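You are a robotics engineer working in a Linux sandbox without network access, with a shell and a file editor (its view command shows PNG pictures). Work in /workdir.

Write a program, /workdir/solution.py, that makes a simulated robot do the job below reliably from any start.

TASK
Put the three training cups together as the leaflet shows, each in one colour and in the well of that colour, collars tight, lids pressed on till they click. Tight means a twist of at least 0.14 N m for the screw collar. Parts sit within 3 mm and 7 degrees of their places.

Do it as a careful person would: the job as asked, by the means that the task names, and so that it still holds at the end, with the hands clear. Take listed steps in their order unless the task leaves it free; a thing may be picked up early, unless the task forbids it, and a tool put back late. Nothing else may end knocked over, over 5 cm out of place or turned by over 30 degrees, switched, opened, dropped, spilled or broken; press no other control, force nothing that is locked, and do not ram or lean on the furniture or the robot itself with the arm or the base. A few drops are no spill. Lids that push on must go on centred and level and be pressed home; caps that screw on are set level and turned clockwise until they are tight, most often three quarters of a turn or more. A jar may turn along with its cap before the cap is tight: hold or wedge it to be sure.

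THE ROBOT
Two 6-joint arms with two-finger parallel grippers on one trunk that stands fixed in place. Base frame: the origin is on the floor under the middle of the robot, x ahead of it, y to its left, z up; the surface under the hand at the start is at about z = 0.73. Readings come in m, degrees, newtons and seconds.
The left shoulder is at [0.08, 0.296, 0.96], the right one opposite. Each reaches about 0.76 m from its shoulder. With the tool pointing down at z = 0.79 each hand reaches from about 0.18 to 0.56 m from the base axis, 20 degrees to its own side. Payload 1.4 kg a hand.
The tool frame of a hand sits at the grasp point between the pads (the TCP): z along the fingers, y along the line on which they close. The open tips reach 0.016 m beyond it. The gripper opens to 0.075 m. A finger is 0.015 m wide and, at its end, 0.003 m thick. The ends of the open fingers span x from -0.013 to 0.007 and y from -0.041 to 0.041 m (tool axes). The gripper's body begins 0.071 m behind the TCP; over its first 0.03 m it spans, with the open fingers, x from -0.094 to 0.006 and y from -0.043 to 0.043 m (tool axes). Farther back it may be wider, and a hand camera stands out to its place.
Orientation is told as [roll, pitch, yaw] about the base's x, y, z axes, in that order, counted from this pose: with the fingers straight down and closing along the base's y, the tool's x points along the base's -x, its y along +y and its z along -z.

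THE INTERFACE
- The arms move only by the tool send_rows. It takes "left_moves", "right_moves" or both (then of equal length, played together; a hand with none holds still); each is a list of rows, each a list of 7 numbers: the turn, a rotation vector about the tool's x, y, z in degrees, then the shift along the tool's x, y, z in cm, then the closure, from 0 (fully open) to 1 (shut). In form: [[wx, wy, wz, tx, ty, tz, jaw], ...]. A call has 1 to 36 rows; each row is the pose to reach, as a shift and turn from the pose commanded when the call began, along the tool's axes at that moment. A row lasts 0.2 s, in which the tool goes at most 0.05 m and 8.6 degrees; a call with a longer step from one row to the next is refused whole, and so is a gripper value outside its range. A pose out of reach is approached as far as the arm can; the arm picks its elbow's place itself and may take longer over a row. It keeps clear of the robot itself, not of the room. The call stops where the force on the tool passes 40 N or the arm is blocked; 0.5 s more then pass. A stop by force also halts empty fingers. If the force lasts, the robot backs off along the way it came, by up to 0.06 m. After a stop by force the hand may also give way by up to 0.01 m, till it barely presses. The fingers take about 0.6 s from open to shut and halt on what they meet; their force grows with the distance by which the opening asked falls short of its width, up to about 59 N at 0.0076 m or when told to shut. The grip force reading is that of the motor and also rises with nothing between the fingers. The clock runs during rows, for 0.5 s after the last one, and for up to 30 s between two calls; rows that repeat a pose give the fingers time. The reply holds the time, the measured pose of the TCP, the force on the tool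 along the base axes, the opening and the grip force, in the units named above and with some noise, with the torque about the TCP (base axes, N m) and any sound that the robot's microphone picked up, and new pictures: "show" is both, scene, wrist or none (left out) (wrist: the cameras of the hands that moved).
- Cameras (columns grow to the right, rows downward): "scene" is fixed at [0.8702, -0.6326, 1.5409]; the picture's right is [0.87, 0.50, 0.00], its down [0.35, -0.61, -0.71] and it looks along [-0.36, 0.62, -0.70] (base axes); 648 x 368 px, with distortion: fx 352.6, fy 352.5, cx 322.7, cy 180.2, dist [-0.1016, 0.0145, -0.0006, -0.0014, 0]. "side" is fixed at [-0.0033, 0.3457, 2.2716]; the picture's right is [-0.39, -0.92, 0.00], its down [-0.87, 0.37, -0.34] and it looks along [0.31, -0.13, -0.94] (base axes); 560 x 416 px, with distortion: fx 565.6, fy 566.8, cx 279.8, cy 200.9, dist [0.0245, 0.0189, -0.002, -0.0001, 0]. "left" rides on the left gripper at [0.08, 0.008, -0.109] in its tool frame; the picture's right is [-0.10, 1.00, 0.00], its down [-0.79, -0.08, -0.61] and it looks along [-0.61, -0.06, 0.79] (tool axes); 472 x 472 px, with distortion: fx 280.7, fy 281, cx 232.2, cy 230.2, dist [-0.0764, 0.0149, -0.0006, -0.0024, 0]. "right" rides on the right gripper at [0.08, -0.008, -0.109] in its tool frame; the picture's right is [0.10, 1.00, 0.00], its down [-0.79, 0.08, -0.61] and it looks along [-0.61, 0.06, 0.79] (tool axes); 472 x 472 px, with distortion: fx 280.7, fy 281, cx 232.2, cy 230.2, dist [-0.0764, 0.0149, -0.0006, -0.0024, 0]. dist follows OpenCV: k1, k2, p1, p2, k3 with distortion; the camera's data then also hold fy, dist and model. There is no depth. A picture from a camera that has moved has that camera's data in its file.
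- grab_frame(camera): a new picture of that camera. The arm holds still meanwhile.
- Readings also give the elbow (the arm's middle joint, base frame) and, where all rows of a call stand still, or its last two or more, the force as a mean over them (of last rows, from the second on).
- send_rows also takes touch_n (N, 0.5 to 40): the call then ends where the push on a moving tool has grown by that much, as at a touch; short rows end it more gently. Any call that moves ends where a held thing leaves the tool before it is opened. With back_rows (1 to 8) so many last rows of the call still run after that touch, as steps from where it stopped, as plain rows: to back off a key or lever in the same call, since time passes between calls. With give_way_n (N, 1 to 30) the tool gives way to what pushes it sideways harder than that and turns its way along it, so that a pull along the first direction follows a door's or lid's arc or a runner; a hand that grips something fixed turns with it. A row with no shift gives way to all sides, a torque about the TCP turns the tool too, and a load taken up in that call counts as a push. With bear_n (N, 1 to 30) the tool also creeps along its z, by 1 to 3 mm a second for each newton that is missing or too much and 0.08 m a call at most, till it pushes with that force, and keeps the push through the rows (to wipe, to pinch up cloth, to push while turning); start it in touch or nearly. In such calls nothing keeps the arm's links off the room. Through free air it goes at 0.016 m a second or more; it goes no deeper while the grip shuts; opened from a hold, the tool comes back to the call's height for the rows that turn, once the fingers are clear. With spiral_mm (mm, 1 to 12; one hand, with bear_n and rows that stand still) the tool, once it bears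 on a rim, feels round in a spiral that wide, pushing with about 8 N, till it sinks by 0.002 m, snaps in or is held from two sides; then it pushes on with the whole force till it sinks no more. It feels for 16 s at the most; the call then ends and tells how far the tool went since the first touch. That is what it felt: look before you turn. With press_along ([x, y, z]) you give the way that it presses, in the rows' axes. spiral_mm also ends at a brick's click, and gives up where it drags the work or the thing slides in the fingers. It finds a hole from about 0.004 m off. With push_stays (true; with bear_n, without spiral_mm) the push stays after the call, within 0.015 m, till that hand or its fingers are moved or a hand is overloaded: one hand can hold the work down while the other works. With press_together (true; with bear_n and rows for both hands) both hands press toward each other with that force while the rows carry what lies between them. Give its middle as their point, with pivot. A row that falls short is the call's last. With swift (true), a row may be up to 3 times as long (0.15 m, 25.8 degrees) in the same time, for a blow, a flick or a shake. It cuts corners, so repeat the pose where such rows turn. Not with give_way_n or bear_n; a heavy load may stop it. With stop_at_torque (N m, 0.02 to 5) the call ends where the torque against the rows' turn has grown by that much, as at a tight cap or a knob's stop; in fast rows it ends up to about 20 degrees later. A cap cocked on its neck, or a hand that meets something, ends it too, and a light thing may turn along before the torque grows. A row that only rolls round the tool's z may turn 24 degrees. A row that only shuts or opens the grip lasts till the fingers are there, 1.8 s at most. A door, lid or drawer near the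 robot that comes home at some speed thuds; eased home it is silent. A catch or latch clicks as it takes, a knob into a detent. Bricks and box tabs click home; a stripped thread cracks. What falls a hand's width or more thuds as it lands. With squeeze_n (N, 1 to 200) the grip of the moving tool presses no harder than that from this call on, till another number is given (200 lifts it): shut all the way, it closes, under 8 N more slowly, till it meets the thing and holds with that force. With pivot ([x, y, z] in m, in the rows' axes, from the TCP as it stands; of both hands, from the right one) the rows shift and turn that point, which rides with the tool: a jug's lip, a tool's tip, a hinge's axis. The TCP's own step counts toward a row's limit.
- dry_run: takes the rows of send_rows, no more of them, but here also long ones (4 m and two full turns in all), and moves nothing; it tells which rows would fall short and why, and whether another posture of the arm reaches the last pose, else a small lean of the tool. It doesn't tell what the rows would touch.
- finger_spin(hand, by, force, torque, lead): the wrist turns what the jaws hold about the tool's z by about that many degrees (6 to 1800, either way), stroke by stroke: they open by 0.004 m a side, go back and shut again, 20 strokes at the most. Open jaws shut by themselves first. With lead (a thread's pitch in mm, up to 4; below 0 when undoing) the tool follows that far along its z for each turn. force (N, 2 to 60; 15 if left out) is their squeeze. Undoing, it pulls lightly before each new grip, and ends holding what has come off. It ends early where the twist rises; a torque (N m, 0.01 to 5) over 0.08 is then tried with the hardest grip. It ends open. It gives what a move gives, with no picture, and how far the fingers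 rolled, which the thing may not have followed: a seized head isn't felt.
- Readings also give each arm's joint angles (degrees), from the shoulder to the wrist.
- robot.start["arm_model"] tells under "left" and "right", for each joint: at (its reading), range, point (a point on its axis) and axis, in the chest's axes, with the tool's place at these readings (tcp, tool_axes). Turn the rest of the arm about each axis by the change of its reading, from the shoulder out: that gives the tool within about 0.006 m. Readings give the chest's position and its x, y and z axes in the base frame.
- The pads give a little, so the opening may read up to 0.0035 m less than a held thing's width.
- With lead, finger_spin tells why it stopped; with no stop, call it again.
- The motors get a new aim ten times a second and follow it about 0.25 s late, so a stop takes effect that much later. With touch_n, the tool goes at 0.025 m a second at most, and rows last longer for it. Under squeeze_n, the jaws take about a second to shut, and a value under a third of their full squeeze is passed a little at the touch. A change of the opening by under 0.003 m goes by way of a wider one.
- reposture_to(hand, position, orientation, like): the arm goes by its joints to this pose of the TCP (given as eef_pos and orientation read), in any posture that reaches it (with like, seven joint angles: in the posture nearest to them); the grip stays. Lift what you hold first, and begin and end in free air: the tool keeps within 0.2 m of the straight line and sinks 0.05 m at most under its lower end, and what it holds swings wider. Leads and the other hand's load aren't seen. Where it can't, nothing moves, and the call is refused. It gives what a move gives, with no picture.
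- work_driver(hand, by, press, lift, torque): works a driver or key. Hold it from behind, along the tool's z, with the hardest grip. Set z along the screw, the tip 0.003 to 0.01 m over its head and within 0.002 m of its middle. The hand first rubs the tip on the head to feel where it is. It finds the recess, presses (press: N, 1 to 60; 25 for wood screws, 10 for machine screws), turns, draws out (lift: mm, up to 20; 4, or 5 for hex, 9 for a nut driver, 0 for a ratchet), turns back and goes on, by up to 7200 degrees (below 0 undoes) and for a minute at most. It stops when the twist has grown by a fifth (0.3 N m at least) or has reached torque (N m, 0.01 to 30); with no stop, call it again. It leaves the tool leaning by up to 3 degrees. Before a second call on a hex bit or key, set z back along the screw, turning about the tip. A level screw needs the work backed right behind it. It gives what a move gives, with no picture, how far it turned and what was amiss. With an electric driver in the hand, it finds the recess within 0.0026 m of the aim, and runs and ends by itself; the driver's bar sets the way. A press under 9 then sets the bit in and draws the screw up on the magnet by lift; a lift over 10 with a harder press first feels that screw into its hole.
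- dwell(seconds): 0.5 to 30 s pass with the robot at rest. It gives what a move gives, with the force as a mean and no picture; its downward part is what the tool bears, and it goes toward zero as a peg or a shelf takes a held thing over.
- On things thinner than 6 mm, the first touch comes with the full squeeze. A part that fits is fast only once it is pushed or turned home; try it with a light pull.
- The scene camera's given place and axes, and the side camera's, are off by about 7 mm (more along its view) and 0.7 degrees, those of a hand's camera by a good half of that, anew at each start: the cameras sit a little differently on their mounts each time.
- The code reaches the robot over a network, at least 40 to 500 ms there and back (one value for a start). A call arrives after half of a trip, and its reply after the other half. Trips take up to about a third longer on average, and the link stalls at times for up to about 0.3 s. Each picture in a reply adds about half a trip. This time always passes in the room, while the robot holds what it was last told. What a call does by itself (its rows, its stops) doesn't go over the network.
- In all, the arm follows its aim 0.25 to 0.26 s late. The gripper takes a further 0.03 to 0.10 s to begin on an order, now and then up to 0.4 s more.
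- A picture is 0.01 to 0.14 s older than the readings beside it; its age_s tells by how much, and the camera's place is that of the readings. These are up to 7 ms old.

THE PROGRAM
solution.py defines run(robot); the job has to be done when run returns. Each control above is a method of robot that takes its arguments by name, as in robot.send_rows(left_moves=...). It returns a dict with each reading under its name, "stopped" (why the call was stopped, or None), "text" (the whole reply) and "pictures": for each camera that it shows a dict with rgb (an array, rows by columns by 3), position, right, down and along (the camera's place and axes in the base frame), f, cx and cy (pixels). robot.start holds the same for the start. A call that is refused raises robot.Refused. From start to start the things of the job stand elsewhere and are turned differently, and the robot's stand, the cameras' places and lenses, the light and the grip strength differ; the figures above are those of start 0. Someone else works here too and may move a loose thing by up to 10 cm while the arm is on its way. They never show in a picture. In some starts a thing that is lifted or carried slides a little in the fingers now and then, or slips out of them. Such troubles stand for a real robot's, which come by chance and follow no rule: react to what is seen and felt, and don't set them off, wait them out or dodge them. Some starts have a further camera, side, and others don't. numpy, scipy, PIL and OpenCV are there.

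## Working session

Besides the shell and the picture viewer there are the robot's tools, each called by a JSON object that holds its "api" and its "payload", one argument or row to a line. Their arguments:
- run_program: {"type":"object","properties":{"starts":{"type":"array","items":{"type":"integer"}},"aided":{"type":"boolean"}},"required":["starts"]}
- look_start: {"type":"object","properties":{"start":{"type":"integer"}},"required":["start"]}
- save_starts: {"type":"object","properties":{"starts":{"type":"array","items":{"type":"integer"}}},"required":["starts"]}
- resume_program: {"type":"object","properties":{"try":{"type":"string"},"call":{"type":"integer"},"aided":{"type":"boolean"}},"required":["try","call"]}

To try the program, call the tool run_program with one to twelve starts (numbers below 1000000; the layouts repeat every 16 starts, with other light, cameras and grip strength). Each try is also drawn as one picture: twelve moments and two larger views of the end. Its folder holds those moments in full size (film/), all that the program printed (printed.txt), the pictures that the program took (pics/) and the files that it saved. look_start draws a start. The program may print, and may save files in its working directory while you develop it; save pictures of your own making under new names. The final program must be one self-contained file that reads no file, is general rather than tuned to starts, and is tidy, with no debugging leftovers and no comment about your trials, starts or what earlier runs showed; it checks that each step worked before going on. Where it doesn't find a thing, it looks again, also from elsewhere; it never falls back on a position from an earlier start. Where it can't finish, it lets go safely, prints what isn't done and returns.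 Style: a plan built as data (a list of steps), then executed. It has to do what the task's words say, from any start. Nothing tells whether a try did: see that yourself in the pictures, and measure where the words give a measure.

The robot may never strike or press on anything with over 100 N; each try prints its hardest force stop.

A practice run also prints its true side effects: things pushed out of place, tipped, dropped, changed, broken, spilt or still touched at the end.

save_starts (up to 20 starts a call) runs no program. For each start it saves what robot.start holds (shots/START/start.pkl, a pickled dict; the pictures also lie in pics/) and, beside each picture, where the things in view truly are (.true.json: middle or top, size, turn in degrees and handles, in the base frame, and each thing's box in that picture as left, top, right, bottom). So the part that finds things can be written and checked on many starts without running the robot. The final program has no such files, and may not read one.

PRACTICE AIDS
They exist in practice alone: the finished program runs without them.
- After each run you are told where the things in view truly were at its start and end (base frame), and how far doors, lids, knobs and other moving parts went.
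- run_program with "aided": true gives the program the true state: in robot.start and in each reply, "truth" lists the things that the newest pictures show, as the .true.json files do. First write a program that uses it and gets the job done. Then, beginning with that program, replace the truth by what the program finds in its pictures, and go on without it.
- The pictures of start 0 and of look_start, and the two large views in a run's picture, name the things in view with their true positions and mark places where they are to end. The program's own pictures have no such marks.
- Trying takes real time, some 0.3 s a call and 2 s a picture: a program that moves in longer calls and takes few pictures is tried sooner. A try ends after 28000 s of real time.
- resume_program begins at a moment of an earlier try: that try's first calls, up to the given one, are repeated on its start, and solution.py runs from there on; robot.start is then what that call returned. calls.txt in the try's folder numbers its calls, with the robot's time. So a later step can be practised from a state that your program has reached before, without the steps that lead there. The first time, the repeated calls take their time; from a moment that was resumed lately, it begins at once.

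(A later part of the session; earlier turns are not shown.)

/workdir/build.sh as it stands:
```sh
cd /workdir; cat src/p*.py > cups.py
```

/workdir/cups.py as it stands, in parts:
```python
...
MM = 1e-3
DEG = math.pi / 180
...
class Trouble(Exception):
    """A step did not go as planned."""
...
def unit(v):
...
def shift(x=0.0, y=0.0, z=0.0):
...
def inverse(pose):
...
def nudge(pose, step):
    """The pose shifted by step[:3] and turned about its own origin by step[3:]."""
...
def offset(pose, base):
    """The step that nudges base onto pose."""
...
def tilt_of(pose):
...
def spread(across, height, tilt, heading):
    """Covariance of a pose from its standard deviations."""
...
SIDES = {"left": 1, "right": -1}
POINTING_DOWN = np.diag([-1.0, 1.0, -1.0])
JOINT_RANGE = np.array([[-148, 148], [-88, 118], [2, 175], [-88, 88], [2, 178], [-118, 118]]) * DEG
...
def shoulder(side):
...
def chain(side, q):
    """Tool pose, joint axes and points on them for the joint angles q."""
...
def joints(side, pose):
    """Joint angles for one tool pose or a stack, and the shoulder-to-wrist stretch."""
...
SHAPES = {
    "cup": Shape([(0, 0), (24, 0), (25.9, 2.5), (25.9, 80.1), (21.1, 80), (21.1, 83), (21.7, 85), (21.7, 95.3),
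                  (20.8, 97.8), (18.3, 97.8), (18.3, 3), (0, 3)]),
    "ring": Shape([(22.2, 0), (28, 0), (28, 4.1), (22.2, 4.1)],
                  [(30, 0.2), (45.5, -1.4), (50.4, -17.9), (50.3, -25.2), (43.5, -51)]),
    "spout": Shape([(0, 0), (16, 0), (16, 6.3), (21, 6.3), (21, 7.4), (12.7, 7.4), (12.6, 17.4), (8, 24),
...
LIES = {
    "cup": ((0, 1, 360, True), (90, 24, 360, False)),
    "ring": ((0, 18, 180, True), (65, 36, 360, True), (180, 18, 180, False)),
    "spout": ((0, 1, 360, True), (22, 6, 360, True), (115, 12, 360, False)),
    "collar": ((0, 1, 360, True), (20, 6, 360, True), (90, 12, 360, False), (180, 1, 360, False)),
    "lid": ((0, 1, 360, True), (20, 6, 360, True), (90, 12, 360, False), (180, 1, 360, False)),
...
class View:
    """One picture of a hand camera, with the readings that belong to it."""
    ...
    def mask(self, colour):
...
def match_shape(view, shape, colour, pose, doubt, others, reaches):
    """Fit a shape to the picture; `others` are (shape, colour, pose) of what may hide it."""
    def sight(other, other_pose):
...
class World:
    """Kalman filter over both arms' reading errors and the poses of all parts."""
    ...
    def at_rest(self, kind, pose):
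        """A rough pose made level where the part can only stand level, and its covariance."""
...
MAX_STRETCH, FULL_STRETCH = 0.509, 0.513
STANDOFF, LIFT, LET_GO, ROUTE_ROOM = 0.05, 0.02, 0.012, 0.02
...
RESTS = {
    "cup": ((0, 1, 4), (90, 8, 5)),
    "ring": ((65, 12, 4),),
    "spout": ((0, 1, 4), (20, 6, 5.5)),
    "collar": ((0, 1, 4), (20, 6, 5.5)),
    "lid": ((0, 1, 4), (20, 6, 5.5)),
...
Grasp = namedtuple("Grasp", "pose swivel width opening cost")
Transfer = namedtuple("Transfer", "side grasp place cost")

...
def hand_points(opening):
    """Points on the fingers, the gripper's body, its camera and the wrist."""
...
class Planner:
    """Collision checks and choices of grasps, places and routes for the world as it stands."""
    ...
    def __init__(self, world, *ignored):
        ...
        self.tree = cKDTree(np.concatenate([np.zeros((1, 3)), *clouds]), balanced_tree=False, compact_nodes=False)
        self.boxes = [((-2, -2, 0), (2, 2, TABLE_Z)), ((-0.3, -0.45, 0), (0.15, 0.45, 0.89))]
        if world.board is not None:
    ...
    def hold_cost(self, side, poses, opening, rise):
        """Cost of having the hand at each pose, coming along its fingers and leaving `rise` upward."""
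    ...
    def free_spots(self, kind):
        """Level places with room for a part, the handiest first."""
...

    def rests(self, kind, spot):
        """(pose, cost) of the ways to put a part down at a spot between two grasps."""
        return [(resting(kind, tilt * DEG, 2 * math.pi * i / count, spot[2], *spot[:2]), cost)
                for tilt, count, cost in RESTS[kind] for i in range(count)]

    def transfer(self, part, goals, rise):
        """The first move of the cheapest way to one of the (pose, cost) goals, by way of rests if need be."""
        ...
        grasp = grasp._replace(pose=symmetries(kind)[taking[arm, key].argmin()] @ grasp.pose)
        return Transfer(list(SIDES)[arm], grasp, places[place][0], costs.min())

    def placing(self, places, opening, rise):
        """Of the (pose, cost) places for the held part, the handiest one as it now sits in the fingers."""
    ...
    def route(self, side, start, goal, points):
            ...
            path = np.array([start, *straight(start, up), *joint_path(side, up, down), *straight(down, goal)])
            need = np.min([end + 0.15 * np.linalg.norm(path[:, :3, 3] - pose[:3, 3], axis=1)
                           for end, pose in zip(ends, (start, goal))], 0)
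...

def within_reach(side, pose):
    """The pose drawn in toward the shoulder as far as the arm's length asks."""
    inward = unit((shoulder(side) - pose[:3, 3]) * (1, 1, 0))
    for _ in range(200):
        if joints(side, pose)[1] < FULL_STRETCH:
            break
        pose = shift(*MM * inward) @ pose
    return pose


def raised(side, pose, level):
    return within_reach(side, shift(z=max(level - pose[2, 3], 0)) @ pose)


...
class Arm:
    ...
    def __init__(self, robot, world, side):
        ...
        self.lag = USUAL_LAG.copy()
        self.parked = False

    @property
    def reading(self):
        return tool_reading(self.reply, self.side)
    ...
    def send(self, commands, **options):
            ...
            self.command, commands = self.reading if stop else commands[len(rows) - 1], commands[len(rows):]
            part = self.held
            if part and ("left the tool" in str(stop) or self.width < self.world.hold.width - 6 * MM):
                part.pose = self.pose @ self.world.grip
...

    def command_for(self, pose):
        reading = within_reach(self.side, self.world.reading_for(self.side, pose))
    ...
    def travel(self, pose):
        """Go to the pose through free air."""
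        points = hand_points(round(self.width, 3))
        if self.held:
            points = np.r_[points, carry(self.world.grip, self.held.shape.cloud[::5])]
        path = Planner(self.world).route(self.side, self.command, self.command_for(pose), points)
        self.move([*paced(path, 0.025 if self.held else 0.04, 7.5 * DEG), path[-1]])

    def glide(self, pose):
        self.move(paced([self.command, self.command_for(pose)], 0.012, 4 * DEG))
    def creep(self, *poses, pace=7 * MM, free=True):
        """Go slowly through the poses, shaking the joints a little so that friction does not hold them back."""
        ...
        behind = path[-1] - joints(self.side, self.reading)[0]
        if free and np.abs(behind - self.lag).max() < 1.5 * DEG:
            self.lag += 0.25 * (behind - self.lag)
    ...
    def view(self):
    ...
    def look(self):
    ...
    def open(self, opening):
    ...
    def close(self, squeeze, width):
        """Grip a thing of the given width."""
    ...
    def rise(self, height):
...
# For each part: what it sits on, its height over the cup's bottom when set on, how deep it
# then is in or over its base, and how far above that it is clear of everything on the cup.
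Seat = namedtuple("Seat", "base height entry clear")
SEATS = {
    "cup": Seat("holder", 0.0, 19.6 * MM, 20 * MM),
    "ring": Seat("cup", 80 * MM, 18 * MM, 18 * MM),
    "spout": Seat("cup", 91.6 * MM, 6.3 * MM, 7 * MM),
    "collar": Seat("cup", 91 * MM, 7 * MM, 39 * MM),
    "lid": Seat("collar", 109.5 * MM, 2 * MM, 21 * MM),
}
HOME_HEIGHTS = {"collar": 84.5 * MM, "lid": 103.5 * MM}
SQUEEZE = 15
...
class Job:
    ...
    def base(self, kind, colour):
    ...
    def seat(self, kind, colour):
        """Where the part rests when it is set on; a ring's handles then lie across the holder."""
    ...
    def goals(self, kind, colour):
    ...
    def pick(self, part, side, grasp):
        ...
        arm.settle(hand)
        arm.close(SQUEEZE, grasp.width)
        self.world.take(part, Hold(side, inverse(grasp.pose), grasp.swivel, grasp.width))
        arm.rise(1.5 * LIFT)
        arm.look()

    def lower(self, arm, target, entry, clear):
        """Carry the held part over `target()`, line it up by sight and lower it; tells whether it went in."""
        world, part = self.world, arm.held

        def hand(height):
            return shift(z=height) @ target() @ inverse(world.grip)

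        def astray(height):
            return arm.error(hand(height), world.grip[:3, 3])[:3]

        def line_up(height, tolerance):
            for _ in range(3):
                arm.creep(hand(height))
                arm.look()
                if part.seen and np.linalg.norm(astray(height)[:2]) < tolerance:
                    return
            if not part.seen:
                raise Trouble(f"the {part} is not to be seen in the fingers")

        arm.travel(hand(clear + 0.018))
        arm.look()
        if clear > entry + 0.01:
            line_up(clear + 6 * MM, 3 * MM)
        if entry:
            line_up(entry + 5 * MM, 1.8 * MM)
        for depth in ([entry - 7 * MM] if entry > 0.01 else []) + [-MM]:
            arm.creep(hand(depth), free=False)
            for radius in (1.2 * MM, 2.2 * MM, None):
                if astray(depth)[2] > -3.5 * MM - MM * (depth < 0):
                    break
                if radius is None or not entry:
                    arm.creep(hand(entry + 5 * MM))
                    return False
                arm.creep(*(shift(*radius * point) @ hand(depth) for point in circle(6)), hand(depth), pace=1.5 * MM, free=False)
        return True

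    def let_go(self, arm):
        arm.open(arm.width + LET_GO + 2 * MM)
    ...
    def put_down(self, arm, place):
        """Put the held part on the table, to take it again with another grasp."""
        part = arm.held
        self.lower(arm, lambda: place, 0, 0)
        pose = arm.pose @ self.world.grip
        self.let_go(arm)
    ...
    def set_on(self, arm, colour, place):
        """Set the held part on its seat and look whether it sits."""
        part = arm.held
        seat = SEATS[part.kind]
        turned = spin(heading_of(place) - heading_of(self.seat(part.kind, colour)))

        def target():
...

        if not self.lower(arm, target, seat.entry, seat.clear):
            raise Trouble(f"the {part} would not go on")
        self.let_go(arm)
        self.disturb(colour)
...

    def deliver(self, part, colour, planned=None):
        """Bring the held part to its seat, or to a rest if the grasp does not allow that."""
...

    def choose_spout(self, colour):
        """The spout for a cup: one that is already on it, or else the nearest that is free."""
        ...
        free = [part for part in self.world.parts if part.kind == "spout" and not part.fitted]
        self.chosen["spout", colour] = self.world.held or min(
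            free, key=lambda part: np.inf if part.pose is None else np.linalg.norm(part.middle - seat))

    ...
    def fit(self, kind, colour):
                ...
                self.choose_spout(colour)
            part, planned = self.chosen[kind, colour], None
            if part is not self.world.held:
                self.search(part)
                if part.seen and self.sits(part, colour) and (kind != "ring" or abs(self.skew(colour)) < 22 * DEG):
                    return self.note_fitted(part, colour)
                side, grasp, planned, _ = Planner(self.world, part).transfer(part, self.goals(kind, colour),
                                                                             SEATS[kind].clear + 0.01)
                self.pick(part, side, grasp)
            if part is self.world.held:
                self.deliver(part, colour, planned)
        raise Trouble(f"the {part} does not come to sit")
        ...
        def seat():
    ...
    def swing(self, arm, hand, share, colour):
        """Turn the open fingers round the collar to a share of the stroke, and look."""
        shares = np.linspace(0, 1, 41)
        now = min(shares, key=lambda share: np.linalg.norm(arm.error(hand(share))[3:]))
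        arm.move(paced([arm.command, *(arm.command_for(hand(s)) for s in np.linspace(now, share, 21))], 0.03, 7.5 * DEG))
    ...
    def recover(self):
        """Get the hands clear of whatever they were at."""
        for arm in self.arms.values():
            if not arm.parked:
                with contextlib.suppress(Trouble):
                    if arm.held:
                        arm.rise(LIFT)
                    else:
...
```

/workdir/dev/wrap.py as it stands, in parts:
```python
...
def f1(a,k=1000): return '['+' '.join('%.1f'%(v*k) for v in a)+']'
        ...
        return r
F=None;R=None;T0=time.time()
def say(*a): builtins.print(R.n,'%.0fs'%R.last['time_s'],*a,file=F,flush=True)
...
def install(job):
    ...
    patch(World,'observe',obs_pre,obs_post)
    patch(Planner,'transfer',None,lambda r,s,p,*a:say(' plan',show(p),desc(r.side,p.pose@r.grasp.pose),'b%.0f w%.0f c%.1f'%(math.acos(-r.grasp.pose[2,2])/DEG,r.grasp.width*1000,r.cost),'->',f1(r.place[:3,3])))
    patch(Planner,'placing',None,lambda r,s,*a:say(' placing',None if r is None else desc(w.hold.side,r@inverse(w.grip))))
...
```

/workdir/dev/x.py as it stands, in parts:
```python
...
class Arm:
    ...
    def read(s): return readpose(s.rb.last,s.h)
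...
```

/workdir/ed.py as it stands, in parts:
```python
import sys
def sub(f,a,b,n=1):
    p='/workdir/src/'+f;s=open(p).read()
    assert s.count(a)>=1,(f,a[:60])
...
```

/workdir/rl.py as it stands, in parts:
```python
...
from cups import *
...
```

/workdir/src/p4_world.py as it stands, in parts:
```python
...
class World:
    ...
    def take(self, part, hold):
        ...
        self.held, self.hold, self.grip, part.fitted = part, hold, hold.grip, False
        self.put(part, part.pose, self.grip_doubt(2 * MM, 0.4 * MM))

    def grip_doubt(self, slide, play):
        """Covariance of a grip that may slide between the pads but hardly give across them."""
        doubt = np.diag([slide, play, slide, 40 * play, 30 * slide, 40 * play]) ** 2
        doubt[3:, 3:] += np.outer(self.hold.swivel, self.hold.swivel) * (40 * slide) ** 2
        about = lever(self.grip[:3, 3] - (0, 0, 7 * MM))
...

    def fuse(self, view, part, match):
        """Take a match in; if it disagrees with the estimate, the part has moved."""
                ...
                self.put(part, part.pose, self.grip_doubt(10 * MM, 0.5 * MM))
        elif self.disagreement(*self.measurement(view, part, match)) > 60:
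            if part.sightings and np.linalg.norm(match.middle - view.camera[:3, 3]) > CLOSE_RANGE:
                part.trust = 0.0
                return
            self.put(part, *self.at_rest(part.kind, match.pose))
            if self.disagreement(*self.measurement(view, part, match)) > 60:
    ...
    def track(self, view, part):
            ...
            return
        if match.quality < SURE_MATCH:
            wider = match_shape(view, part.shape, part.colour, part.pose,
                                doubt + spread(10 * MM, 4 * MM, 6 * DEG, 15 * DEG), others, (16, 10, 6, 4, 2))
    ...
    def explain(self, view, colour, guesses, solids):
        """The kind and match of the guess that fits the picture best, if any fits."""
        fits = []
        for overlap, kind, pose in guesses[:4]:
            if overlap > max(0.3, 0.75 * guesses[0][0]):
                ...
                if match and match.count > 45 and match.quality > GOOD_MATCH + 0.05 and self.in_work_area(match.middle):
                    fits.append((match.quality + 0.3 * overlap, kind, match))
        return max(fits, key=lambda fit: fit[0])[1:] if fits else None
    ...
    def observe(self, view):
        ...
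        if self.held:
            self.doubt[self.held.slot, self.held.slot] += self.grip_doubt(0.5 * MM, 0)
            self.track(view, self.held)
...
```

```bash
cd /workdir && python3 vo.py 021_start0 66 93 220 | grep -v "placing\|closed"; python3 vo.py 021_start6 0 48 150 | grep -v "^[0-9]* [0-9]*s \(t\.\|y\.\|p\.\|spout\|holder\)" | tail -18
```

```text
66 162s creep [-0.9 -0.1 -1.5] [0.0 0.4 -0.0] F [1.7, 1.1, -0.1] 
69 167s look l | p.cup [523.3 401.3 765.3] t1.4 h-5 q0.79/121 err[-2.6 -2.4 0.3] T1 Y134.0 |U grip [2.1 0.0 0.3] [0.7 0.4 1.2] w50.4 
71 176s look l | p.cup [453.7 -59.1 795.3] t0.8 h-60 q0.75/118 err[-3.8 -2.7 0.3] T1 Y79.0 | holder [451.1 36.9 740.9] t0.0 h-0 q0.63/48 err[-3.9 -3.1 0.4] T0 Y-90.0 grip [2.2 0.0 0.2] [0.8 0.5 1.5] w50.4 
72 179s creep [1.6 -1.4 3.7] [-0.4 -0.5 0.0] F [-0.8, 1.5, -1.1] 
73 180s look l | p.cup [448.4 -56.7 768.4] t1.0 h-61 q0.70/122 err[-4.0 -3.3 0.4] T0 Y79.0 |U grip [2.3 0.1 0.5] [1.3 0.7 2.6] w50.4 
74 183s creep [1.0 -1.0 3.1] [-0.2 -0.3 -0.0] F [-0.4, -0.4, -0.5] 
75 184s look l | p.cup [448.1 -55.7 769.8] t0.7 h-58 q0.76/122 err[-5.4 -2.1 -0.3] T0 Y80.0 |U grip [3.8 0.1 -0.4] [0.2 1.0 0.3] w50.4 
76 187s creep [0.6 0.8 -0.6] [-0.2 0.1 0.1] F [0.0, -1.0, -0.5] 
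77 188s look l | p.cup [451.6 -58.3 773.9] t0.2 h-60 q0.67/119 err[-4.4 -2.4 -0.1] T1 Y78.0 | holder [451.1 36.9 740.9] t0.0 h-0 q0.66/35 err[-3.9 -3.1 0.4] T0 Y-90.0 grip [3.2 0.1 -0.2] [0.3 1.1 0.5] w50.4 
78 191s creep free [-2.6 3.0 -6.3] [0.8 0.6 -0.0] F [-1.1, 0.5, 0.5] 
79 195s creep pace free [-2.8 0.8 -5.9] [0.5 0.7 -0.1] F [-3.3, 3.1, -1.1] 
80 200s creep pace free [-2.0 1.5 -6.6] [0.5 0.6 0.0] F [0.6, -0.6, -0.5] 
81 202s creep [0.2 0.6 -0.2] [0.0 -0.0 0.1] F [-0.2, 0.1, -1.1] 
81 202s PRINT stand the p.cup in its well: the p.cup would not go on 
84 207s look l | p.cup [449.4 -58.4 782.1] t0.5 h-61 q0.70/119 err[-4.2 -2.7 0.1] T0 Y78.0 | holder [451.2 37.0 740.9] t0.0 h-0 q0.64/41 err[-3.8 -3.0 0.4] T0 Y-90.0 grip [2.8 0.1 0.2] [0.5 1.0 1.0] w50.4 
85 210s creep [-1.5 0.7 -2.2] [0.1 0.3 0.1] F [-0.9, 0.7, -1.0] 
86 211s look l | p.cup [454.1 -58.5 775.8] t0.4 h-60 q0.68/121 err[-4.2 -3.3 -0.2] T1 Y79.0 | holder [451.2 36.9 741.0] t0.0 h-0 q0.68/38 err[-3.8 -3.1 0.5] T0 Y-90.0 grip [2.6 0.1 0.4] [0.6 0.9 1.1] w50.4 
87 214s creep [-0.7 0.6 -0.3] [0.1 0.2 -0.3] F [0.7, -1.0, 0.2] 
88 215s look l | p.cup [451.3 -59.4 773.1] t0.2 h-60 q0.67/121 err[-3.8 -3.3 0.1] T1 Y79.0 | holder [451.2 36.9 741.0] t0.0 h-0 q0.64/37 err[-3.8 -3.1 0.5] T0 Y-90.0 grip [2.5 0.1 0.5] [0.7 0.9 1.3] w50.4 
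89 218s creep free [0.3 0.9 -0.9] [0.1 0.0 0.0] F [-0.9, 0.4, -0.2] 
90 221s creep free [0.5 -0.1 -3.0] [0.2 0.1 -0.1] F [-1.9, 0.4, -0.7] 
90 221s let go 
93 226s look l | p.cup [450.9 -57.9 748.7] t0.5 h-63 q0.80/123 err[-4.9 -2.3 0.7] T0 Y79.0 | holder [451.1 37.1 741.0] t0.0 h-0 q0.66/31 err[-3.9 -2.9 0.5] T0 Y-90.0 
93 226s ===== 4 put the ring on the t.cup real 300 cpu 22 
93 226s plan t.ring [655.4 -75.2 790.0] t7.1 h36 q0.79/74 err[-2.2 -4.7 1.7] T7 Y-144.0 r [650.5 -76.4 795.5] q[19 96 16] d0.484 lean42 b45 w56 c1.2 -> [451.7 131.7 828.4] 
24 56s look r +t.lid | 
24 56s look r +spout +y.collar ~p.collar +y.lid | 
24 56s look r ~p.lid | 
24 56s look r +t.ring ~p.lid | 
24 56s look r | 
27 72s look l ~p.cup | 
29 76s look l | 
31 80s look l | 
33 84s look l | 
35 88s look l | 
37 93s look l | 
40 103s look r | 
42 107s look r | 
44 111s look r | 
46 114s look r | 
48 119s look r | 
48 119s ===== 1 stand the t.cup in its well real 146 cpu 21 
48 119s plan t.cup [344.7 138.2 729.6] t0.1 h18 UNSEEN err[-2.4 -0.7 -0.4] T0 Y-91.0 l [342.1 139.6 796.8] q[13 91 2] d0.274 lean20 b20 w52 c0.0 -> [4
```

```bash
cd /workdir && grep -a LOST runs/021_start*/out.txt | head; python3 - <<'EOF'
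from ed import *
# ---- world: weak matches do not overrule
sub(W,'''        elif self.disagreement(*self.measurement(view, part, match)) > 60:
            if part.sightings and np.linalg.norm(match.middle - view.camera[:3, 3]) > CLOSE_RANGE:
                part.trust = 0.0
                return
''','''        elif part.sightings and not self.telling(view, part, match):
            if self.disagreement(*self.measurement(view, part, match)) > 35:
                part.trust *= 0.9
                return
        elif self.disagreement(*self.measurement(view, part, match)) > 60:
''')
sub(W,'''    def fuse(self, view, part, match):''','''    def telling(self, view, part, match):
        """Whether a match is good enough to overrule the estimate."""
        return (np.linalg.norm(match.middle - view.camera[:3, 3]) < CLOSE_RANGE and match.count > (80 if part.fitted else 60)
                and match.quality > (0.68 if part.fitted else GOOD_MATCH))

    def fuse(self, view, part, match):''')
sub(W,"        if match.quality < SURE_MATCH:\n            wider","        if match.quality < SURE_MATCH and match.count > 45:\n            wider")
sub(W,"self.grip_doubt(2 * MM, 0.4 * MM))","self.grip_doubt(1.2 * MM, 0.4 * MM))")
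sub(W,"doubt = np.diag([slide, play, slide, 40 * play, 30 * slide, 40 * play]) ** 2","doubt = np.diag([slide, play, slide, 50 * play, 45 * slide, 50 * play]) ** 2")
sub(W,"* (40 * slide) ** 2","* (60 * slide) ** 2")
sub(W,"self.grip_doubt(0.5 * MM, 0)","self.grip_doubt(0.3 * MM, 0)")
# ---- planner
sub(P,"((-0.3, -0.45, 0), (0.15, 0.45, 0.89))]","((-0.3, -0.47, 0), (0.175, 0.47, 0.89))]")
sub(P,'Transfer = namedtuple("Transfer", "side grasp place cost")','Transfer = namedtuple("Transfer", "side grasp rest cost")')
sub(P,"        return Transfer(list(SIDES)[arm], grasp, places[place][0], costs.min())","        return Transfer(list(SIDES)[arm], grasp, places[place][0] if place >= len(goals) else None, costs.min())")
sub(P,'''            need = np.min(''','''            path[1:-1] = [within_reach(side, pose) for pose in path[1:-1]]
            need = np.min(''')
between(P,"def within_reach","def raised",'''def within_reach(side, pose):
    """The pose drawn in toward the shoulder and turned as far as the arm's length and joints ask."""
    inward = unit((shoulder(side) - pose[:3, 3]) * (1, 1, 0))
    for _ in range(200):
        q, stretch = joints(side, pose)
        if stretch < FULL_STRETCH:
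            break
        pose = shift(*MM * inward) @ pose
    allowed = np.clip(q, JOINT_RANGE[:, 0] + 3 * DEG, JOINT_RANGE[:, 1] - 3 * DEG)
    return pose if (allowed == q).all() else chain(side, allowed)[0]


''')
# ---- arm
sub(X,"        self.parked = False\n\n    @property\n    def reading","        self.parked = self.adrift = False\n\n    @property\n    def reading")
sub(X,"            part = self.held\n            if part and (","            self.adrift |= bool(stop)\n            part = self.held\n            if part and (")
sub(X,'''    def command_for(self, pose):''','''    def regain(self):
        """After a stop the command is only roughly known: set it anew, in free air."""
        if self.adrift:
            command = within_reach(self.side, self.command)
            angles = Rotation.from_matrix(command[:3, :3] @ POINTING_DOWN).as_euler("xyz", degrees=True)
            with contextlib.suppress(self.robot.Refused):
                self.reply = self.robot.reposture_to(hand=self.side, position=command[:3, 3].tolist(), orientation=angles.tolist(),
                                                     like=list(self.reply[self.side + "_joint angles"]))
                self.command, self.adrift = command, bool(self.reply["stopped"])

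    def command_for(self, pose):''')
sub(X,'''        points = hand_points(round(self.width, 3))
''','''        self.regain()
        points = hand_points(round(self.width, 3))
''')
sub(X,"7.5 * DEG), path[-1]])\n","7.5 * DEG), path[-1]])\n        self.regain()\n")
sub(X,"        if free and np.abs","        if free and not self.adrift and np.abs")
sub(X,'''Seat = namedtuple("Seat", "base height entry clear")
SEATS = {
    "cup": Seat("holder", 0.0, 19.6 * MM, 20 * MM),
    "ring": Seat("cup", 80 * MM, 18 * MM, 18 * MM),
    "spout": Seat("cup", 91.6 * MM, 6.3 * MM, 7 * MM),
    "collar": Seat("cup", 91 * MM, 7 * MM, 39 * MM),
    "lid": Seat("collar", 109.5 * MM, 2 * MM, 21 * MM),
}''','''Seat = namedtuple("Seat", "base height entry clear hook")
SEATS = {
    "cup": Seat("holder", 0.0, 19.6 * MM, 20 * MM, -1),
    "ring": Seat("cup", 80 * MM, 18 * MM, 18 * MM, 1),
    "spout": Seat("cup", 91.6 * MM, 6.3 * MM, 7 * MM, -1),
    "collar": Seat("cup", 91 * MM, 7 * MM, 39 * MM, 0),
    "lid": Seat("collar", 109.5 * MM, 2 * MM, 21 * MM, 0),
}
# A close fit is begun tipped, the low side hooked over the rim (or into it) first:
# height over the rim, shift toward the low side, tilt.
HOOKING = np.array([(12, 3, 12), (1.5, 3, 12), (0, -2.5, 12), (-3.5, -2, 5), (-7, 0, 0)]) * (MM, MM, DEG)''')
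sub(X,"# then is in or over its base, and how far above that it is clear of everything on the cup.","# then is in or over its base, how far above that it is clear of everything on the cup, and\n# whether it is hooked over (1) or into (-1) its base.")
between(X,"        arm.close(SQUEEZE, grasp.width)","    def let_go",'''        arm.close(SQUEEZE, grasp.width)
        slip = offset(inverse(arm.pose) @ hand, np.eye(4))
        self.world.take(part, Hold(side, shift(slip[0], 0, slip[2]) @ inverse(grasp.pose), grasp.swivel, grasp.width))
        arm.rise(1.5 * LIFT)
        arm.look()

    def line_up(self, arm, place, tolerance):
        """Bring the held part to `place()` by sight."""
        part = arm.held
        for _ in range(3):
            arm.creep(place() @ inverse(self.world.grip))
            arm.look()
            if part.seen and np.linalg.norm(offset(place(), part.pose)[:2]) < tolerance:
                return
        if not part.seen:
            raise Trouble(f"the {part} is not to be seen in the fingers")

    def insert(self, arm, seat, target):
        """Lower the held part onto `target()`, its seat."""
        world, part = self.world, arm.held

        def hand(place):
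            return place @ inverse(world.grip)

        def above(height):
            return shift(z=height) @ target()

        def tipped(low_side, height, aside, tilt):
            return nudge(above(seat.entry + height), np.array([0, low_side * seat.hook * aside, 0, -low_side * tilt, 0, 0]))

        def sinks(*places):
            arm.creep(*map(hand, places), pace=2.5 * MM, free=False)
            return (arm.pose @ world.grip)[2, 3] - places[-1][2, 3] < 4 * MM

        planner = Planner(world, part)
        costs = {low_side: planner.hold_cost(arm.side, hand(tipped(low_side, *HOOKING[2]))[None], arm.width, 0.01)[0]
                 for low_side in (1, -1)}
        low_side = min(costs, key=costs.get)
        way = [functools.partial(above, height) for height in (seat.entry + 7 * MM, max(seat.entry - 7 * MM, -MM))]
        if seat.hook and np.isfinite(costs[low_side]):
            way = [functools.partial(tipped, low_side, *stage) for stage in HOOKING]
        arm.travel(hand(shift(z=seat.clear - seat.entry + 0.011) @ way[0]()))
        arm.look()
        if seat.clear > seat.entry + 0.01:
            self.line_up(arm, lambda: above(seat.clear + 7 * MM), 3 * MM)
        for _ in range(3):
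            self.line_up(arm, way[0], 1.8 * MM)
            if sinks(*(place() for place in way[1:])) and (seat.entry < 0.01 or sinks(above(-MM))):
                return
            arm.creep(hand(above(seat.entry + 9 * MM)))
            self.world.jostle([self.base(part.kind, self.colour)], spread(MM, 0, 0.3 * DEG, 0))
        raise Trouble(f"the {part} would not go on")

''')
sub(X,'''        self.lower(arm, lambda: place, 0, 0)
''','''        arm.travel(shift(z=LIFT) @ place @ inverse(self.world.grip))
        arm.look()
        arm.creep(shift(z=-MM) @ place @ inverse(self.world.grip), free=False)
''')
sub(X,'''        if not self.lower(arm, target, seat.entry, seat.clear):
            raise Trouble(f"the {part} would not go on")
''','''        self.insert(arm, self.base(part.kind, colour), target)
''')
sub(X,"        seat = SEATS[part.kind]\n        turned","        turned")
sub(X,"    def insert(self, arm, seat, target):\n        \"\"\"Lower the held part onto `target()`, its seat.\"\"\"\n        world, part = self.world, arm.held\n","    def insert(self, arm, base, target):\n        \"\"\"Lower the held part onto `target()`, its seat on the base.\"\"\"\n        world, part = self.world, arm.held\n        seat = SEATS[part.kind]\n")
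sub(X,"self.world.jostle([self.base(part.kind, self.colour)], spread(MM, 0, 0.3 * DEG, 0))","world.jostle([base], spread(0.7 * MM, 0, 0, 0))")
between(X,"    def deliver(","    def choose_spout",'''    def deliver(self, part, colour, rest):
        """Bring the held part to the rest that was planned, or else to its seat if the grasp allows that."""
        planner, arm = Planner(self.world, part), self.arms[self.world.hold.side]
        place = planner.placing(self.goals(part.kind, colour) if rest is None else [(rest, 0)], arm.width + LET_GO,
                                SEATS[part.kind].clear + 0.01 if rest is None else LIFT)
        if place is None:
            self.put_aside(arm)
        elif rest is None:
            self.set_on(arm, colour, place)
        else:
            self.put_down(arm, place)

    def put_aside(self, arm):
        """Put the held part down anywhere: in one of its usual lies, or else as it is."""
        planner, part = Planner(self.world, arm.held), arm.held
        lies = [(tilt, 12, 0) for tilt, *_ in LIES[part.kind]]
        for spot in planner.free_spots(part.kind):
            place = planner.placing(planner.rests(part.kind, spot) + planner.rests(part.kind, spot, lies, 8), arm.width + LET_GO, LIFT)
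            if place is not None:
                return self.put_down(arm, place)
        raise Trouble(f"there is no place to put the {part} down")

''')
sub(P,'''    def rests(self, kind, spot):''','''    def rests(self, kind, spot, ways=None, extra=0):''')
sub(P,"*spot[:2]), cost)\n                for tilt, count, cost in RESTS[kind] for","*spot[:2]), cost + extra)\n                for tilt, count, cost in ways or RESTS[kind] for")
sub(X,'''        self.chosen["spout", colour] = self.world.held or min(
            free, key=lambda part: np.inf if part.pose is None else np.linalg.norm(part.middle - seat))''','''        self.chosen["spout", colour] = min(free, key=lambda part: (
            part is not self.world.held, np.inf if part.pose is None else np.linalg.norm(part.middle - seat)))''')
sub(X,'''            part, planned = self.chosen[kind, colour], None
            if part is not self.world.held:
''','''            part, rest = self.chosen[kind, colour], None
            if part is not self.world.held:
                self.empty_hands()
''')
sub(X,"side, grasp, planned, _ = Planner(self.world, part).transfer(part, self.goals(kind, colour),\n                                                                             SEATS","side, grasp, rest, _ = Planner(self.world, part).transfer(part, self.goals(kind, colour),\n                                                                          SEATS")
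sub(X,"self.deliver(part, colour, planned)","self.deliver(part, colour, rest)")
sub(X,'''    def choose_spout(''','''    def empty_hands(self):
        for arm in self.arms.values():
            if arm.held:
                self.put_aside(arm)

    def choose_spout(''')
sub(X,'''        for arm in self.arms.values():
            if arm.held:
                with contextlib.suppress(Trouble):
                    self.put_aside(arm)
        return False''','''        with contextlib.suppress(Trouble):
            self.empty_hands()
        return False''')
sub(X,'''        shares = np.linspace(0, 1, 41)
        now =''','''        arm.regain()
        shares = np.linspace(0, 1, 41)
        now =''')
s=open('dev/wrap.py').read()
s=s.replace("'->',f1(r.place[:3,3])))","'->',r.rest is not None and f1(r.rest[:3,3])))")
s=s.replace("""F=None;R=None""","""    def reposture_to(s,**k):
        try: r=s.r.reposture_to(**k)
        except s.Refused as e: s.n+=1;say('   !! regain refused',e);raise
        s.n+=1;s.last=dict(r,truth=s.last.get('truth',[]));say('    regain',r['stopped']);return r
F=None;R=None""")
open('dev/wrap.py','w').write(s)
EOF
sh sol.sh ""; grep -n "refus" runs/*/calls.txt | head -3
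```

```text
runs/021_start6/out.txt:48 119s     teal collar LOST
```

```bash
cd /workdir && export OMP_NUM_THREADS=1 OPENBLAS_NUM_THREADS=1; python3 - <<'EOF'
from rv import *
ims=[]
for n in (44,46,48,42):
    w,h=world('021_start6',n);v=View(reply('021_start6',n),h);w.observe(v);im=draw(w,v,1.3);ims.append(im)
    if n==46:
        m=v.mask(TEAL);ims.append(cv2.cvtColor(cv2.resize(m.astype(np.uint8)*255,None,fx=1.3,fy=1.3)[:442],cv2.COLOR_GRAY2BGR))
mont(ims,'v/a.png',3,.85)
EOF
```

```text
(no output)
```

View /workdir/v/a.png

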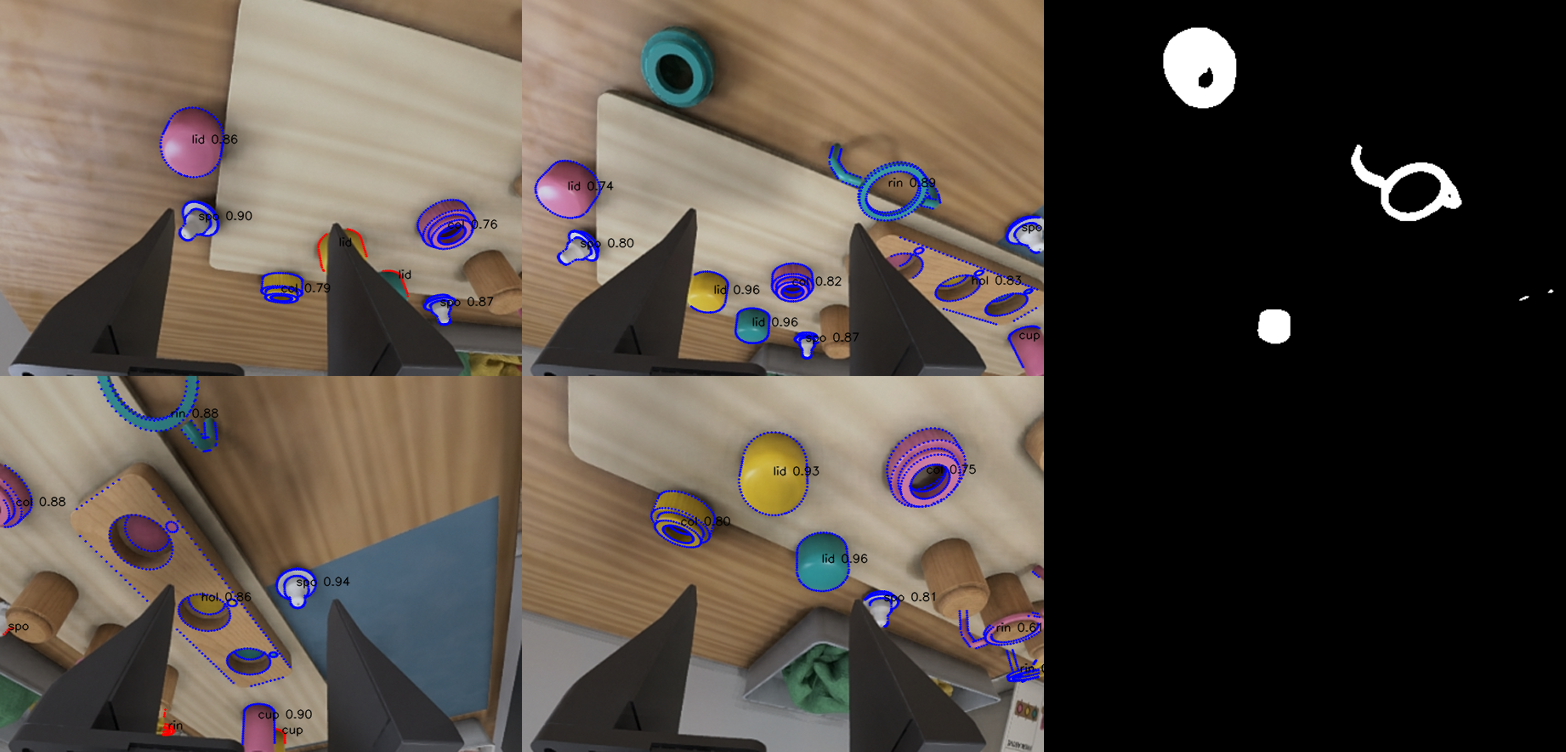

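```bash
cd /workdir && export OMP_NUM_THREADS=1 OPENBLAS_NUM_THREADS=1; python3 - <<'EOF'
from rv import *
import cups
f=World.explain
def ex(s,view,colour,guesses,solids,*a):
    print('guess',[(round(o,2),k,round(tilt_of(p)/DEG)) for o,k,p in guesses[:8]])
    for o,k,p in guesses[:8]:
        pose,doubt=s.at_rest(k,p);m=match_shape(view,SHAPES[k],colour,pose,doubt+spread(0,3*MM,DEG,0),solids,(8,6,4,3,2))
        print('   ',k,m and (round(m.quality,2),round(m.count),round(tilt_of(m.pose)/DEG),m.pose[:3,3].round(3)))
    return f(s,view,colour,guesses,solids,*a)
World.explain=ex
w,h=world('021_start6',46);v=View(reply('021_start6',46),h);w.observe(v)
EOF
```

```text
guess [(0.83, 'lid', 0), (0.82, 'collar', 20), (0.82, 'lid', 20), (0.82, 'lid', 20), (0.81, 'collar', 20), (0.71, 'collar', 0), (0.69, 'lid', 180), (0.68, 'lid', 90)]
    lid (np.float64(0.81), 76, 11, array([ 0.35, -0.43,  0.74]))
    collar (np.float64(0.68), 166, 1, array([ 0.35, -0.43,  0.74]))
    lid (np.float64(0.67), 76, 24, array([ 0.35, -0.43,  0.74]))
    lid (np.float64(0.76), 74, 24, array([ 0.35, -0.43,  0.74]))
    collar (np.float64(0.39), 161, 21, array([ 0.35, -0.43,  0.74]))
    collar (np.float64(0.71), 166, 1, array([ 0.35, -0.43,  0.73]))
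    lid (np.float64(0.62), 107, 167, array([ 0.34, -0.43,  0.77]))
    lid (np.float64(0.37), 80, 87, array([ 0.35, -0.45,  0.76]))
```

```bash
cd /workdir && export OMP_NUM_THREADS=1 OPENBLAS_NUM_THREADS=1; ls -d runs/018*; python3 - <<'EOF'
from ed import *
sub(W,'''        fits = []
        for overlap, kind, pose in guesses[:4]:''','''        fits, wanted = [], [part.kind for part in self.unsure(colour)]
        for overlap, kind, pose in guesses[:6]:''')
sub(W,"fits.append((match.quality + 0.3 * overlap, kind, match))","evidence = match.count ** 0.7 * (match.quality - 0.45) * overlap\n                    fits.append((evidence * (1.4 if kind in wanted else 1), kind, match))")
EOF
sh sol.sh ""; L=$(ls -d runs/018* | sed 's/.*start//' | tr '\n' ' '); set -- $L; A=$(echo $L | cut -d' ' -f1-6 | tr ' ' ','); B=$(echo $L | cut -d' ' -f7- | tr ' ' ','); (python3 s1.py $A > o1.txt 2>&1 & python3 s1.py $B > o2.txt 2>&1; wait); cat o1.txt o2.txt
```

```text
runs/018_start17
runs/018_start20
runs/018_start21
runs/018_start23
runs/018_start24
runs/018_start25
runs/018_start26
runs/018_start28
runs/018_start29
runs/018_start30
17 7.9s rms [0.7 0.9 1. ] []
20 6.3s rms [0.5 0.8 0.9] []
21 7.9s rms [0.5 0.7 1. ] ['teal lid [ 0.9 -1.2 -3. ] t-2 n2']
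23 5.8s rms [1.8 2.8 2.9] ['MISSING spout', 'pink cup [  5.5  10.  -10.9] t5 n1']
24 9.3s rms [0.5 0.9 1.2] ['teal cup [-0.2  2.3 -2.2] t2 n2', 'spout [1.1 0.8 0.9] t-10 n3']
25 7.2s rms [0.5 0.9 0.9] []
26 7.1s rms [0.7 1.1 0.6] ['teal lid [-0.4 -1.9  1.7] t9 n6']
28 7.5s rms [0.6 1.  1.1] []
29 5.6s rms [0.5 1.1 0.7] []
30 6.1s rms [0.6 0.8 0.9] []
```

{"api": "run_program", "payload": {
  "starts": [0,3,6,9,1],
  "aided": true
}}

```text
start 0: the program ran to its end; ended at 1758 s after 682 calls; force stops 0; side effects: none; picture: runs/023_start0/film.png
truly, at the start (base frame, m): training cup middle [0.405, 0.454, 0.79], turned -77.0 degrees; handle ring middle [0.656, -0.068, 0.764], turned -144.0 degrees; drinking spout middle [0.367, -0.252, 0.749], turned 122.0 degrees; training cup middle [0.343, 0.296, 0.779], turned 71.0 degrees; handle ring middle [0.578, 0.271, 0.77], turned -17.0 degrees; drinking spout middle [0.346, -0.11, 0.749], turned -109.0 degrees; training cup middle [0.532, 0.405, 0.79], turned 134.0 degrees; handle ring middle [0.342, 0.166, 0.759], turned -153.0 degrees; drinking spout middle [0.379, -0.382, 0.754], turned -5.0 degrees; screw collar middle [0.688, -0.251, 0.75], turned -44.0 degrees; cup lid middle [0.595, -0.383, 0.758], turned 44.0 degrees; screw collar middle [0.685, -0.344, 0.751], turned -126.0 degrees; cup lid middle [0.558, -0.097, 0.758], turned 89.0 degrees; screw collar middle [0.484, -0.358, 0.753], turned 65.0 degrees; cup lid middle [0.515, -0.182, 0.758], turned -132.0 degrees; cup holder middle [0.455, 0.04, 0.754], turned -90.0 degrees
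truly, at the end (base frame, m): training cup middle [0.455, 0.134, 0.797], turned -129.0 degrees; handle ring middle [0.455, 0.134, 0.802], turned -90.0 degrees; drinking spout middle [0.455, 0.039, 0.859], turned -168.0 degrees; training cup middle [0.455, 0.039, 0.797], turned 35.0 degrees; handle ring middle [0.456, 0.039, 0.802], turned -91.0 degrees; drinking spout middle [0.454, 0.134, 0.859], turned -65.0 degrees; training cup middle [0.455, -0.056, 0.797], turned 81.0 degrees; handle ring middle [0.456, -0.056, 0.802], turned -91.0 degrees; drinking spout middle [0.455, -0.056, 0.859], turned 53.0 degrees; screw collar middle [0.455, 0.134, 0.845], turned -42.0 degrees; cup lid middle [0.455, 0.134, 0.869], turned 101.0 degrees; screw collar middle [0.455, 0.039, 0.845], turned -127.0 degrees; cup lid middle [0.455, 0.039, 0.869], turned 78.0 degrees; screw collar middle [0.455, -0.056, 0.845], turned 55.0 degrees; cup lid middle [0.455, -0.056, 0.869], turned -121.0 degrees; checked tea towel middle [0.274, 0.63, 0.748]

start 3: the program ran to its end; ended at 1875 s after 683 calls; force stops 0; side effects: none; picture: runs/023_start3/film.png
truly, at the start (base frame, m): training cup middle [0.319, 0.412, 0.756], turned -86.0 degrees; handle ring middle [0.6, -0.1, 0.771], turned -90.0 degrees; drinking spout middle [0.371, -0.313, 0.749], turned 56.0 degrees; training cup middle [0.336, 0.209, 0.756], turned 97.0 degrees; handle ring middle [0.612, 0.164, 0.77], turned -105.0 degrees; drinking spout middle [0.375, -0.105, 0.751], turned -171.0 degrees; training cup middle [0.58, 0.329, 0.79], turned 133.0 degrees; handle ring middle [0.6, -0.01, 0.771], turned -90.0 degrees; drinking spout middle [0.344, -0.227, 0.749], turned -63.0 degrees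; screw collar middle [0.52, -0.206, 0.753], turned 57.0 degrees; cup lid middle [0.637, -0.4, 0.758], turned -147.0 degrees; screw collar middle [0.551, -0.382, 0.753], turned 91.0 degrees; cup lid middle [0.523, -0.476, 0.747], turned 43.0 degrees; screw collar middle [0.695, -0.195, 0.749], turned -173.0 degrees; cup lid middle [0.631, -0.305, 0.758], turned -142.0 degrees; cup holder middle [0.455, -0.01, 0.754], turned -90.0 degrees
truly, at the end (base frame, m): training cup middle [0.455, 0.084, 0.797], turned -131.0 degrees; handle ring middle [0.454, 0.084, 0.802], turned -91.0 degrees; drinking spout middle [0.455, -0.107, 0.859], turned 87.0 degrees; training cup middle [0.454, -0.01, 0.797], turned 83.0 degrees; handle ring middle [0.455, -0.01, 0.802], turned 89.0 degrees; drinking spout middle [0.454, 0.084, 0.859], turned -147.0 degrees; training cup middle [0.455, -0.106, 0.797], turned 87.0 degrees; handle ring middle [0.455, -0.106, 0.802], turned -91.0 degrees; drinking spout middle [0.454, -0.01, 0.859], turned 129.0 degrees; screw collar middle [0.455, 0.084, 0.845], turned 50.0 degrees; cup lid middle [0.324, 0.004, 0.747], turned -95.0 degrees; screw collar middle [0.454, -0.01, 0.845], turned -102.0 degrees; cup lid middle [0.454, -0.01, 0.869], turned 132.0 degrees; screw collar middle [0.455, -0.106, 0.845], turned 159.0 degrees; cup lid middle [0.455, -0.106, 0.869], turned -103.0 degrees; checked tea towel middle [0.274, 0.58, 0.748]

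start 6: the program ran to its end; ended at 1265 s after 512 calls; force stops 0; side effects: none; picture: runs/023_start6/film.png
truly, at the start (base frame, m): training cup middle [0.347, 0.139, 0.779], turned -91.0 degrees; handle ring middle [0.363, -0.242, 0.759], turned 6.0 degrees; drinking spout middle [0.362, -0.028, 0.749], turned 1.0 degrees; training cup middle [0.549, 0.29, 0.79], turned -3.0 degrees; handle ring middle [0.653, 0.091, 0.764], turned -39.0 degrees; drinking spout middle [0.695, -0.151, 0.751], turned -147.0 degrees; training cup middle [0.526, 0.196, 0.79], turned -127.0 degrees; handle ring middle [0.6, -0.06, 0.771], turned -90.0 degrees; drinking spout middle [0.594, -0.509, 0.754], turned -76.0 degrees; screw collar middle [0.356, -0.431, 0.742], turned 110.0 degrees; cup lid middle [0.661, -0.261, 0.758], turned 115.0 degrees; screw collar middle [0.687, -0.393, 0.75], turned 134.0 degrees; cup lid middle [0.605, -0.344, 0.758], turned -88.0 degrees; screw collar middle [0.546, -0.248, 0.753], turned -177.0 degrees; cup lid middle [0.509, -0.515, 0.747], turned 150.0 degrees; cup holder middle [0.455, -0.06, 0.754], turned -90.0 degrees
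truly, at the end (base frame, m): training cup middle [0.455, 0.036, 0.797], turned -98.0 degrees; handle ring middle [0.455, 0.036, 0.802], turned 90.0 degrees; drinking spout middle [0.456, 0.035, 0.859], turned 9.0 degrees; training cup middle [0.456, -0.061, 0.797], turned -40.0 degrees; handle ring middle [0.329, 0.187, 0.745], turned -47.0 degrees; drinking spout middle [0.454, -0.155, 0.859], turned -165.0 degrees; training cup middle [0.455, -0.155, 0.797], turned -179.0 degrees; handle ring middle [0.454, -0.155, 0.802], turned -89.0 degrees; drinking spout middle [0.594, -0.51, 0.754], turned -77.0 degrees; screw collar middle [0.455, 0.036, 0.845], turned 143.0 degrees; cup lid middle [0.323, 0.013, 0.747], turned 162.0 degrees; screw collar middle [0.688, -0.393, 0.75], turned 134.0 degrees; cup lid middle [0.605, -0.344, 0.758], turned -88.0 degrees; screw collar middle [0.455, -0.155, 0.845], turned 151.0 degrees; cup lid middle [0.455, -0.155, 0.869], turned -115.0 degrees; checked tea towel middle [0.274, 0.53, 0.748]

start 9: the program ran to its end; ended at 1282 s after 540 calls; force stops 0; side effects: none; picture: runs/023_start9/film.png
truly, at the start (base frame, m): training cup middle [0.539, 0.527, 0.79], turned -161.0 degrees; handle ring middle [0.658, 0.042, 0.764], turned 139.0 degrees; drinking spout middle [0.434, -0.151, 0.76], turned -69.0 degrees; training cup middle [0.366, 0.412, 0.779], turned 32.0 degrees; handle ring middle [0.645, 0.298, 0.752], turned 152.0 degrees; drinking spout middle [0.365, -0.034, 0.749], turned 71.0 degrees; training cup middle [0.537, 0.34, 0.79], turned -70.0 degrees; handle ring middle [0.341, 0.23, 0.759], turned 171.0 degrees; drinking spout middle [0.644, -0.246, 0.76], turned -149.0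 degrees; screw collar middle [0.521, -0.316, 0.748], turned 145.0 degrees; cup lid middle [0.535, -0.159, 0.758], turned 99.0 degrees; screw collar middle [0.4, -0.266, 0.753], turned -116.0 degrees; cup lid middle [0.653, -0.106, 0.758], turned 114.0 degrees; screw collar middle [0.515, -0.075, 0.753], turned 180.0 degrees; cup lid middle [0.348, -0.169, 0.747], turned -170.0 degrees; cup holder middle [0.455, 0.14, 0.754], turned -90.0 degrees
truly, at the end (base frame, m): training cup middle [0.455, 0.236, 0.797], turned 153.0 degrees; handle ring middle [0.455, 0.235, 0.802], turned 93.0 degrees; drinking spout middle [0.456, 0.14, 0.859], turned -39.0 degrees; training cup middle [0.455, 0.14, 0.797], turned 5.0 degrees; handle ring middle [0.456, 0.14, 0.802], turned -89.0 degrees; drinking spout middle [0.455, 0.236, 0.859], turned 109.0 degrees; training cup middle [0.455, 0.044, 0.797], turned 81.0 degrees; handle ring middle [0.456, 0.043, 0.802], turned -90.0 degrees; drinking spout middle [0.455, 0.044, 0.859], turned 51.0 degrees; screw collar middle [0.455, 0.236, 0.845], turned -157.0 degrees; cup lid middle [0.455, 0.236, 0.869], turned 149.0 degrees; screw collar middle [0.334, -0.024, 0.742], turned -99.0 degrees; cup lid middle [0.653, -0.106, 0.758], turned 114.0 degrees; screw collar middle [0.455, 0.044, 0.845], turned -20.0 degrees; cup lid middle [0.455, 0.044, 0.869], turned -141.0 degrees; checked tea towel middle [0.274, 0.73, 0.748]

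start 1: the program ran to its end; ended at 1284 s after 555 calls; force stops 0; side effects: none; picture: runs/023_start1/film.png
truly, at the start (base frame, m): training cup middle [0.493, 0.282, 0.79], turned -143.0 degrees; handle ring middle [0.59, 0.176, 0.77], turned -114.0 degrees; drinking spout middle [0.343, -0.125, 0.749], turned 169.0 degrees; training cup middle [0.318, 0.346, 0.756], turned -90.0 degrees; handle ring middle [0.6, 0.08, 0.771], turned -90.0 degrees; drinking spout middle [0.656, -0.147, 0.76], turned 121.0 degrees; training cup middle [0.593, 0.275, 0.79], turned -137.0 degrees; handle ring middle [0.651, -0.036, 0.77], turned -19.0 degrees; drinking spout middle [0.48, -0.203, 0.76], turned -140.0 degrees; screw collar middle [0.515, -0.43, 0.753], turned 9.0 degrees; cup lid middle [0.63, -0.226, 0.758], turned -67.0 degrees; screw collar middle [0.612, -0.47, 0.742], turned -19.0 degrees; cup lid middle [0.425, -0.461, 0.753], turned -90.0 degrees; screw collar middle [0.432, -0.31, 0.753], turned -117.0 degrees; cup lid middle [0.35, -0.297, 0.747], turned 108.0 degrees; cup holder middle [0.455, -0.01, 0.754], turned -90.0 degrees
truly, at the end (base frame, m): training cup middle [0.455, 0.084, 0.797], turned 180.0 degrees; handle ring middle [0.455, 0.084, 0.802], turned -90.0 degrees; drinking spout middle [0.455, 0.084, 0.859], turned 173.0 degrees; training cup middle [0.455, -0.009, 0.797], turned 117.0 degrees; handle ring middle [0.456, -0.008, 0.802], turned -93.0 degrees; drinking spout middle [0.656, -0.147, 0.76], turned 121.0 degrees; training cup middle [0.31, -0.01, 0.779], turned 170.0 degrees; handle ring middle [0.66, -0.039, 0.751], turned -19.0 degrees; drinking spout middle [0.455, -0.009, 0.859],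 turned -132.0 degrees; screw collar middle [0.455, 0.084, 0.845], turned 11.0 degrees; cup lid middle [0.32, 0.122, 0.747], turned -32.0 degrees; screw collar middle [0.455, -0.009, 0.845], turned 29.0 degrees; cup lid middle [0.352, -0.133, 0.747], turned -1.0 degrees; screw collar middle [0.432, -0.31, 0.753], turned -117.0 degrees; cup lid middle [0.35, -0.297, 0.747], turned 108.0 degrees; checked tea towel middle [0.274, 0.58, 0.748]
```

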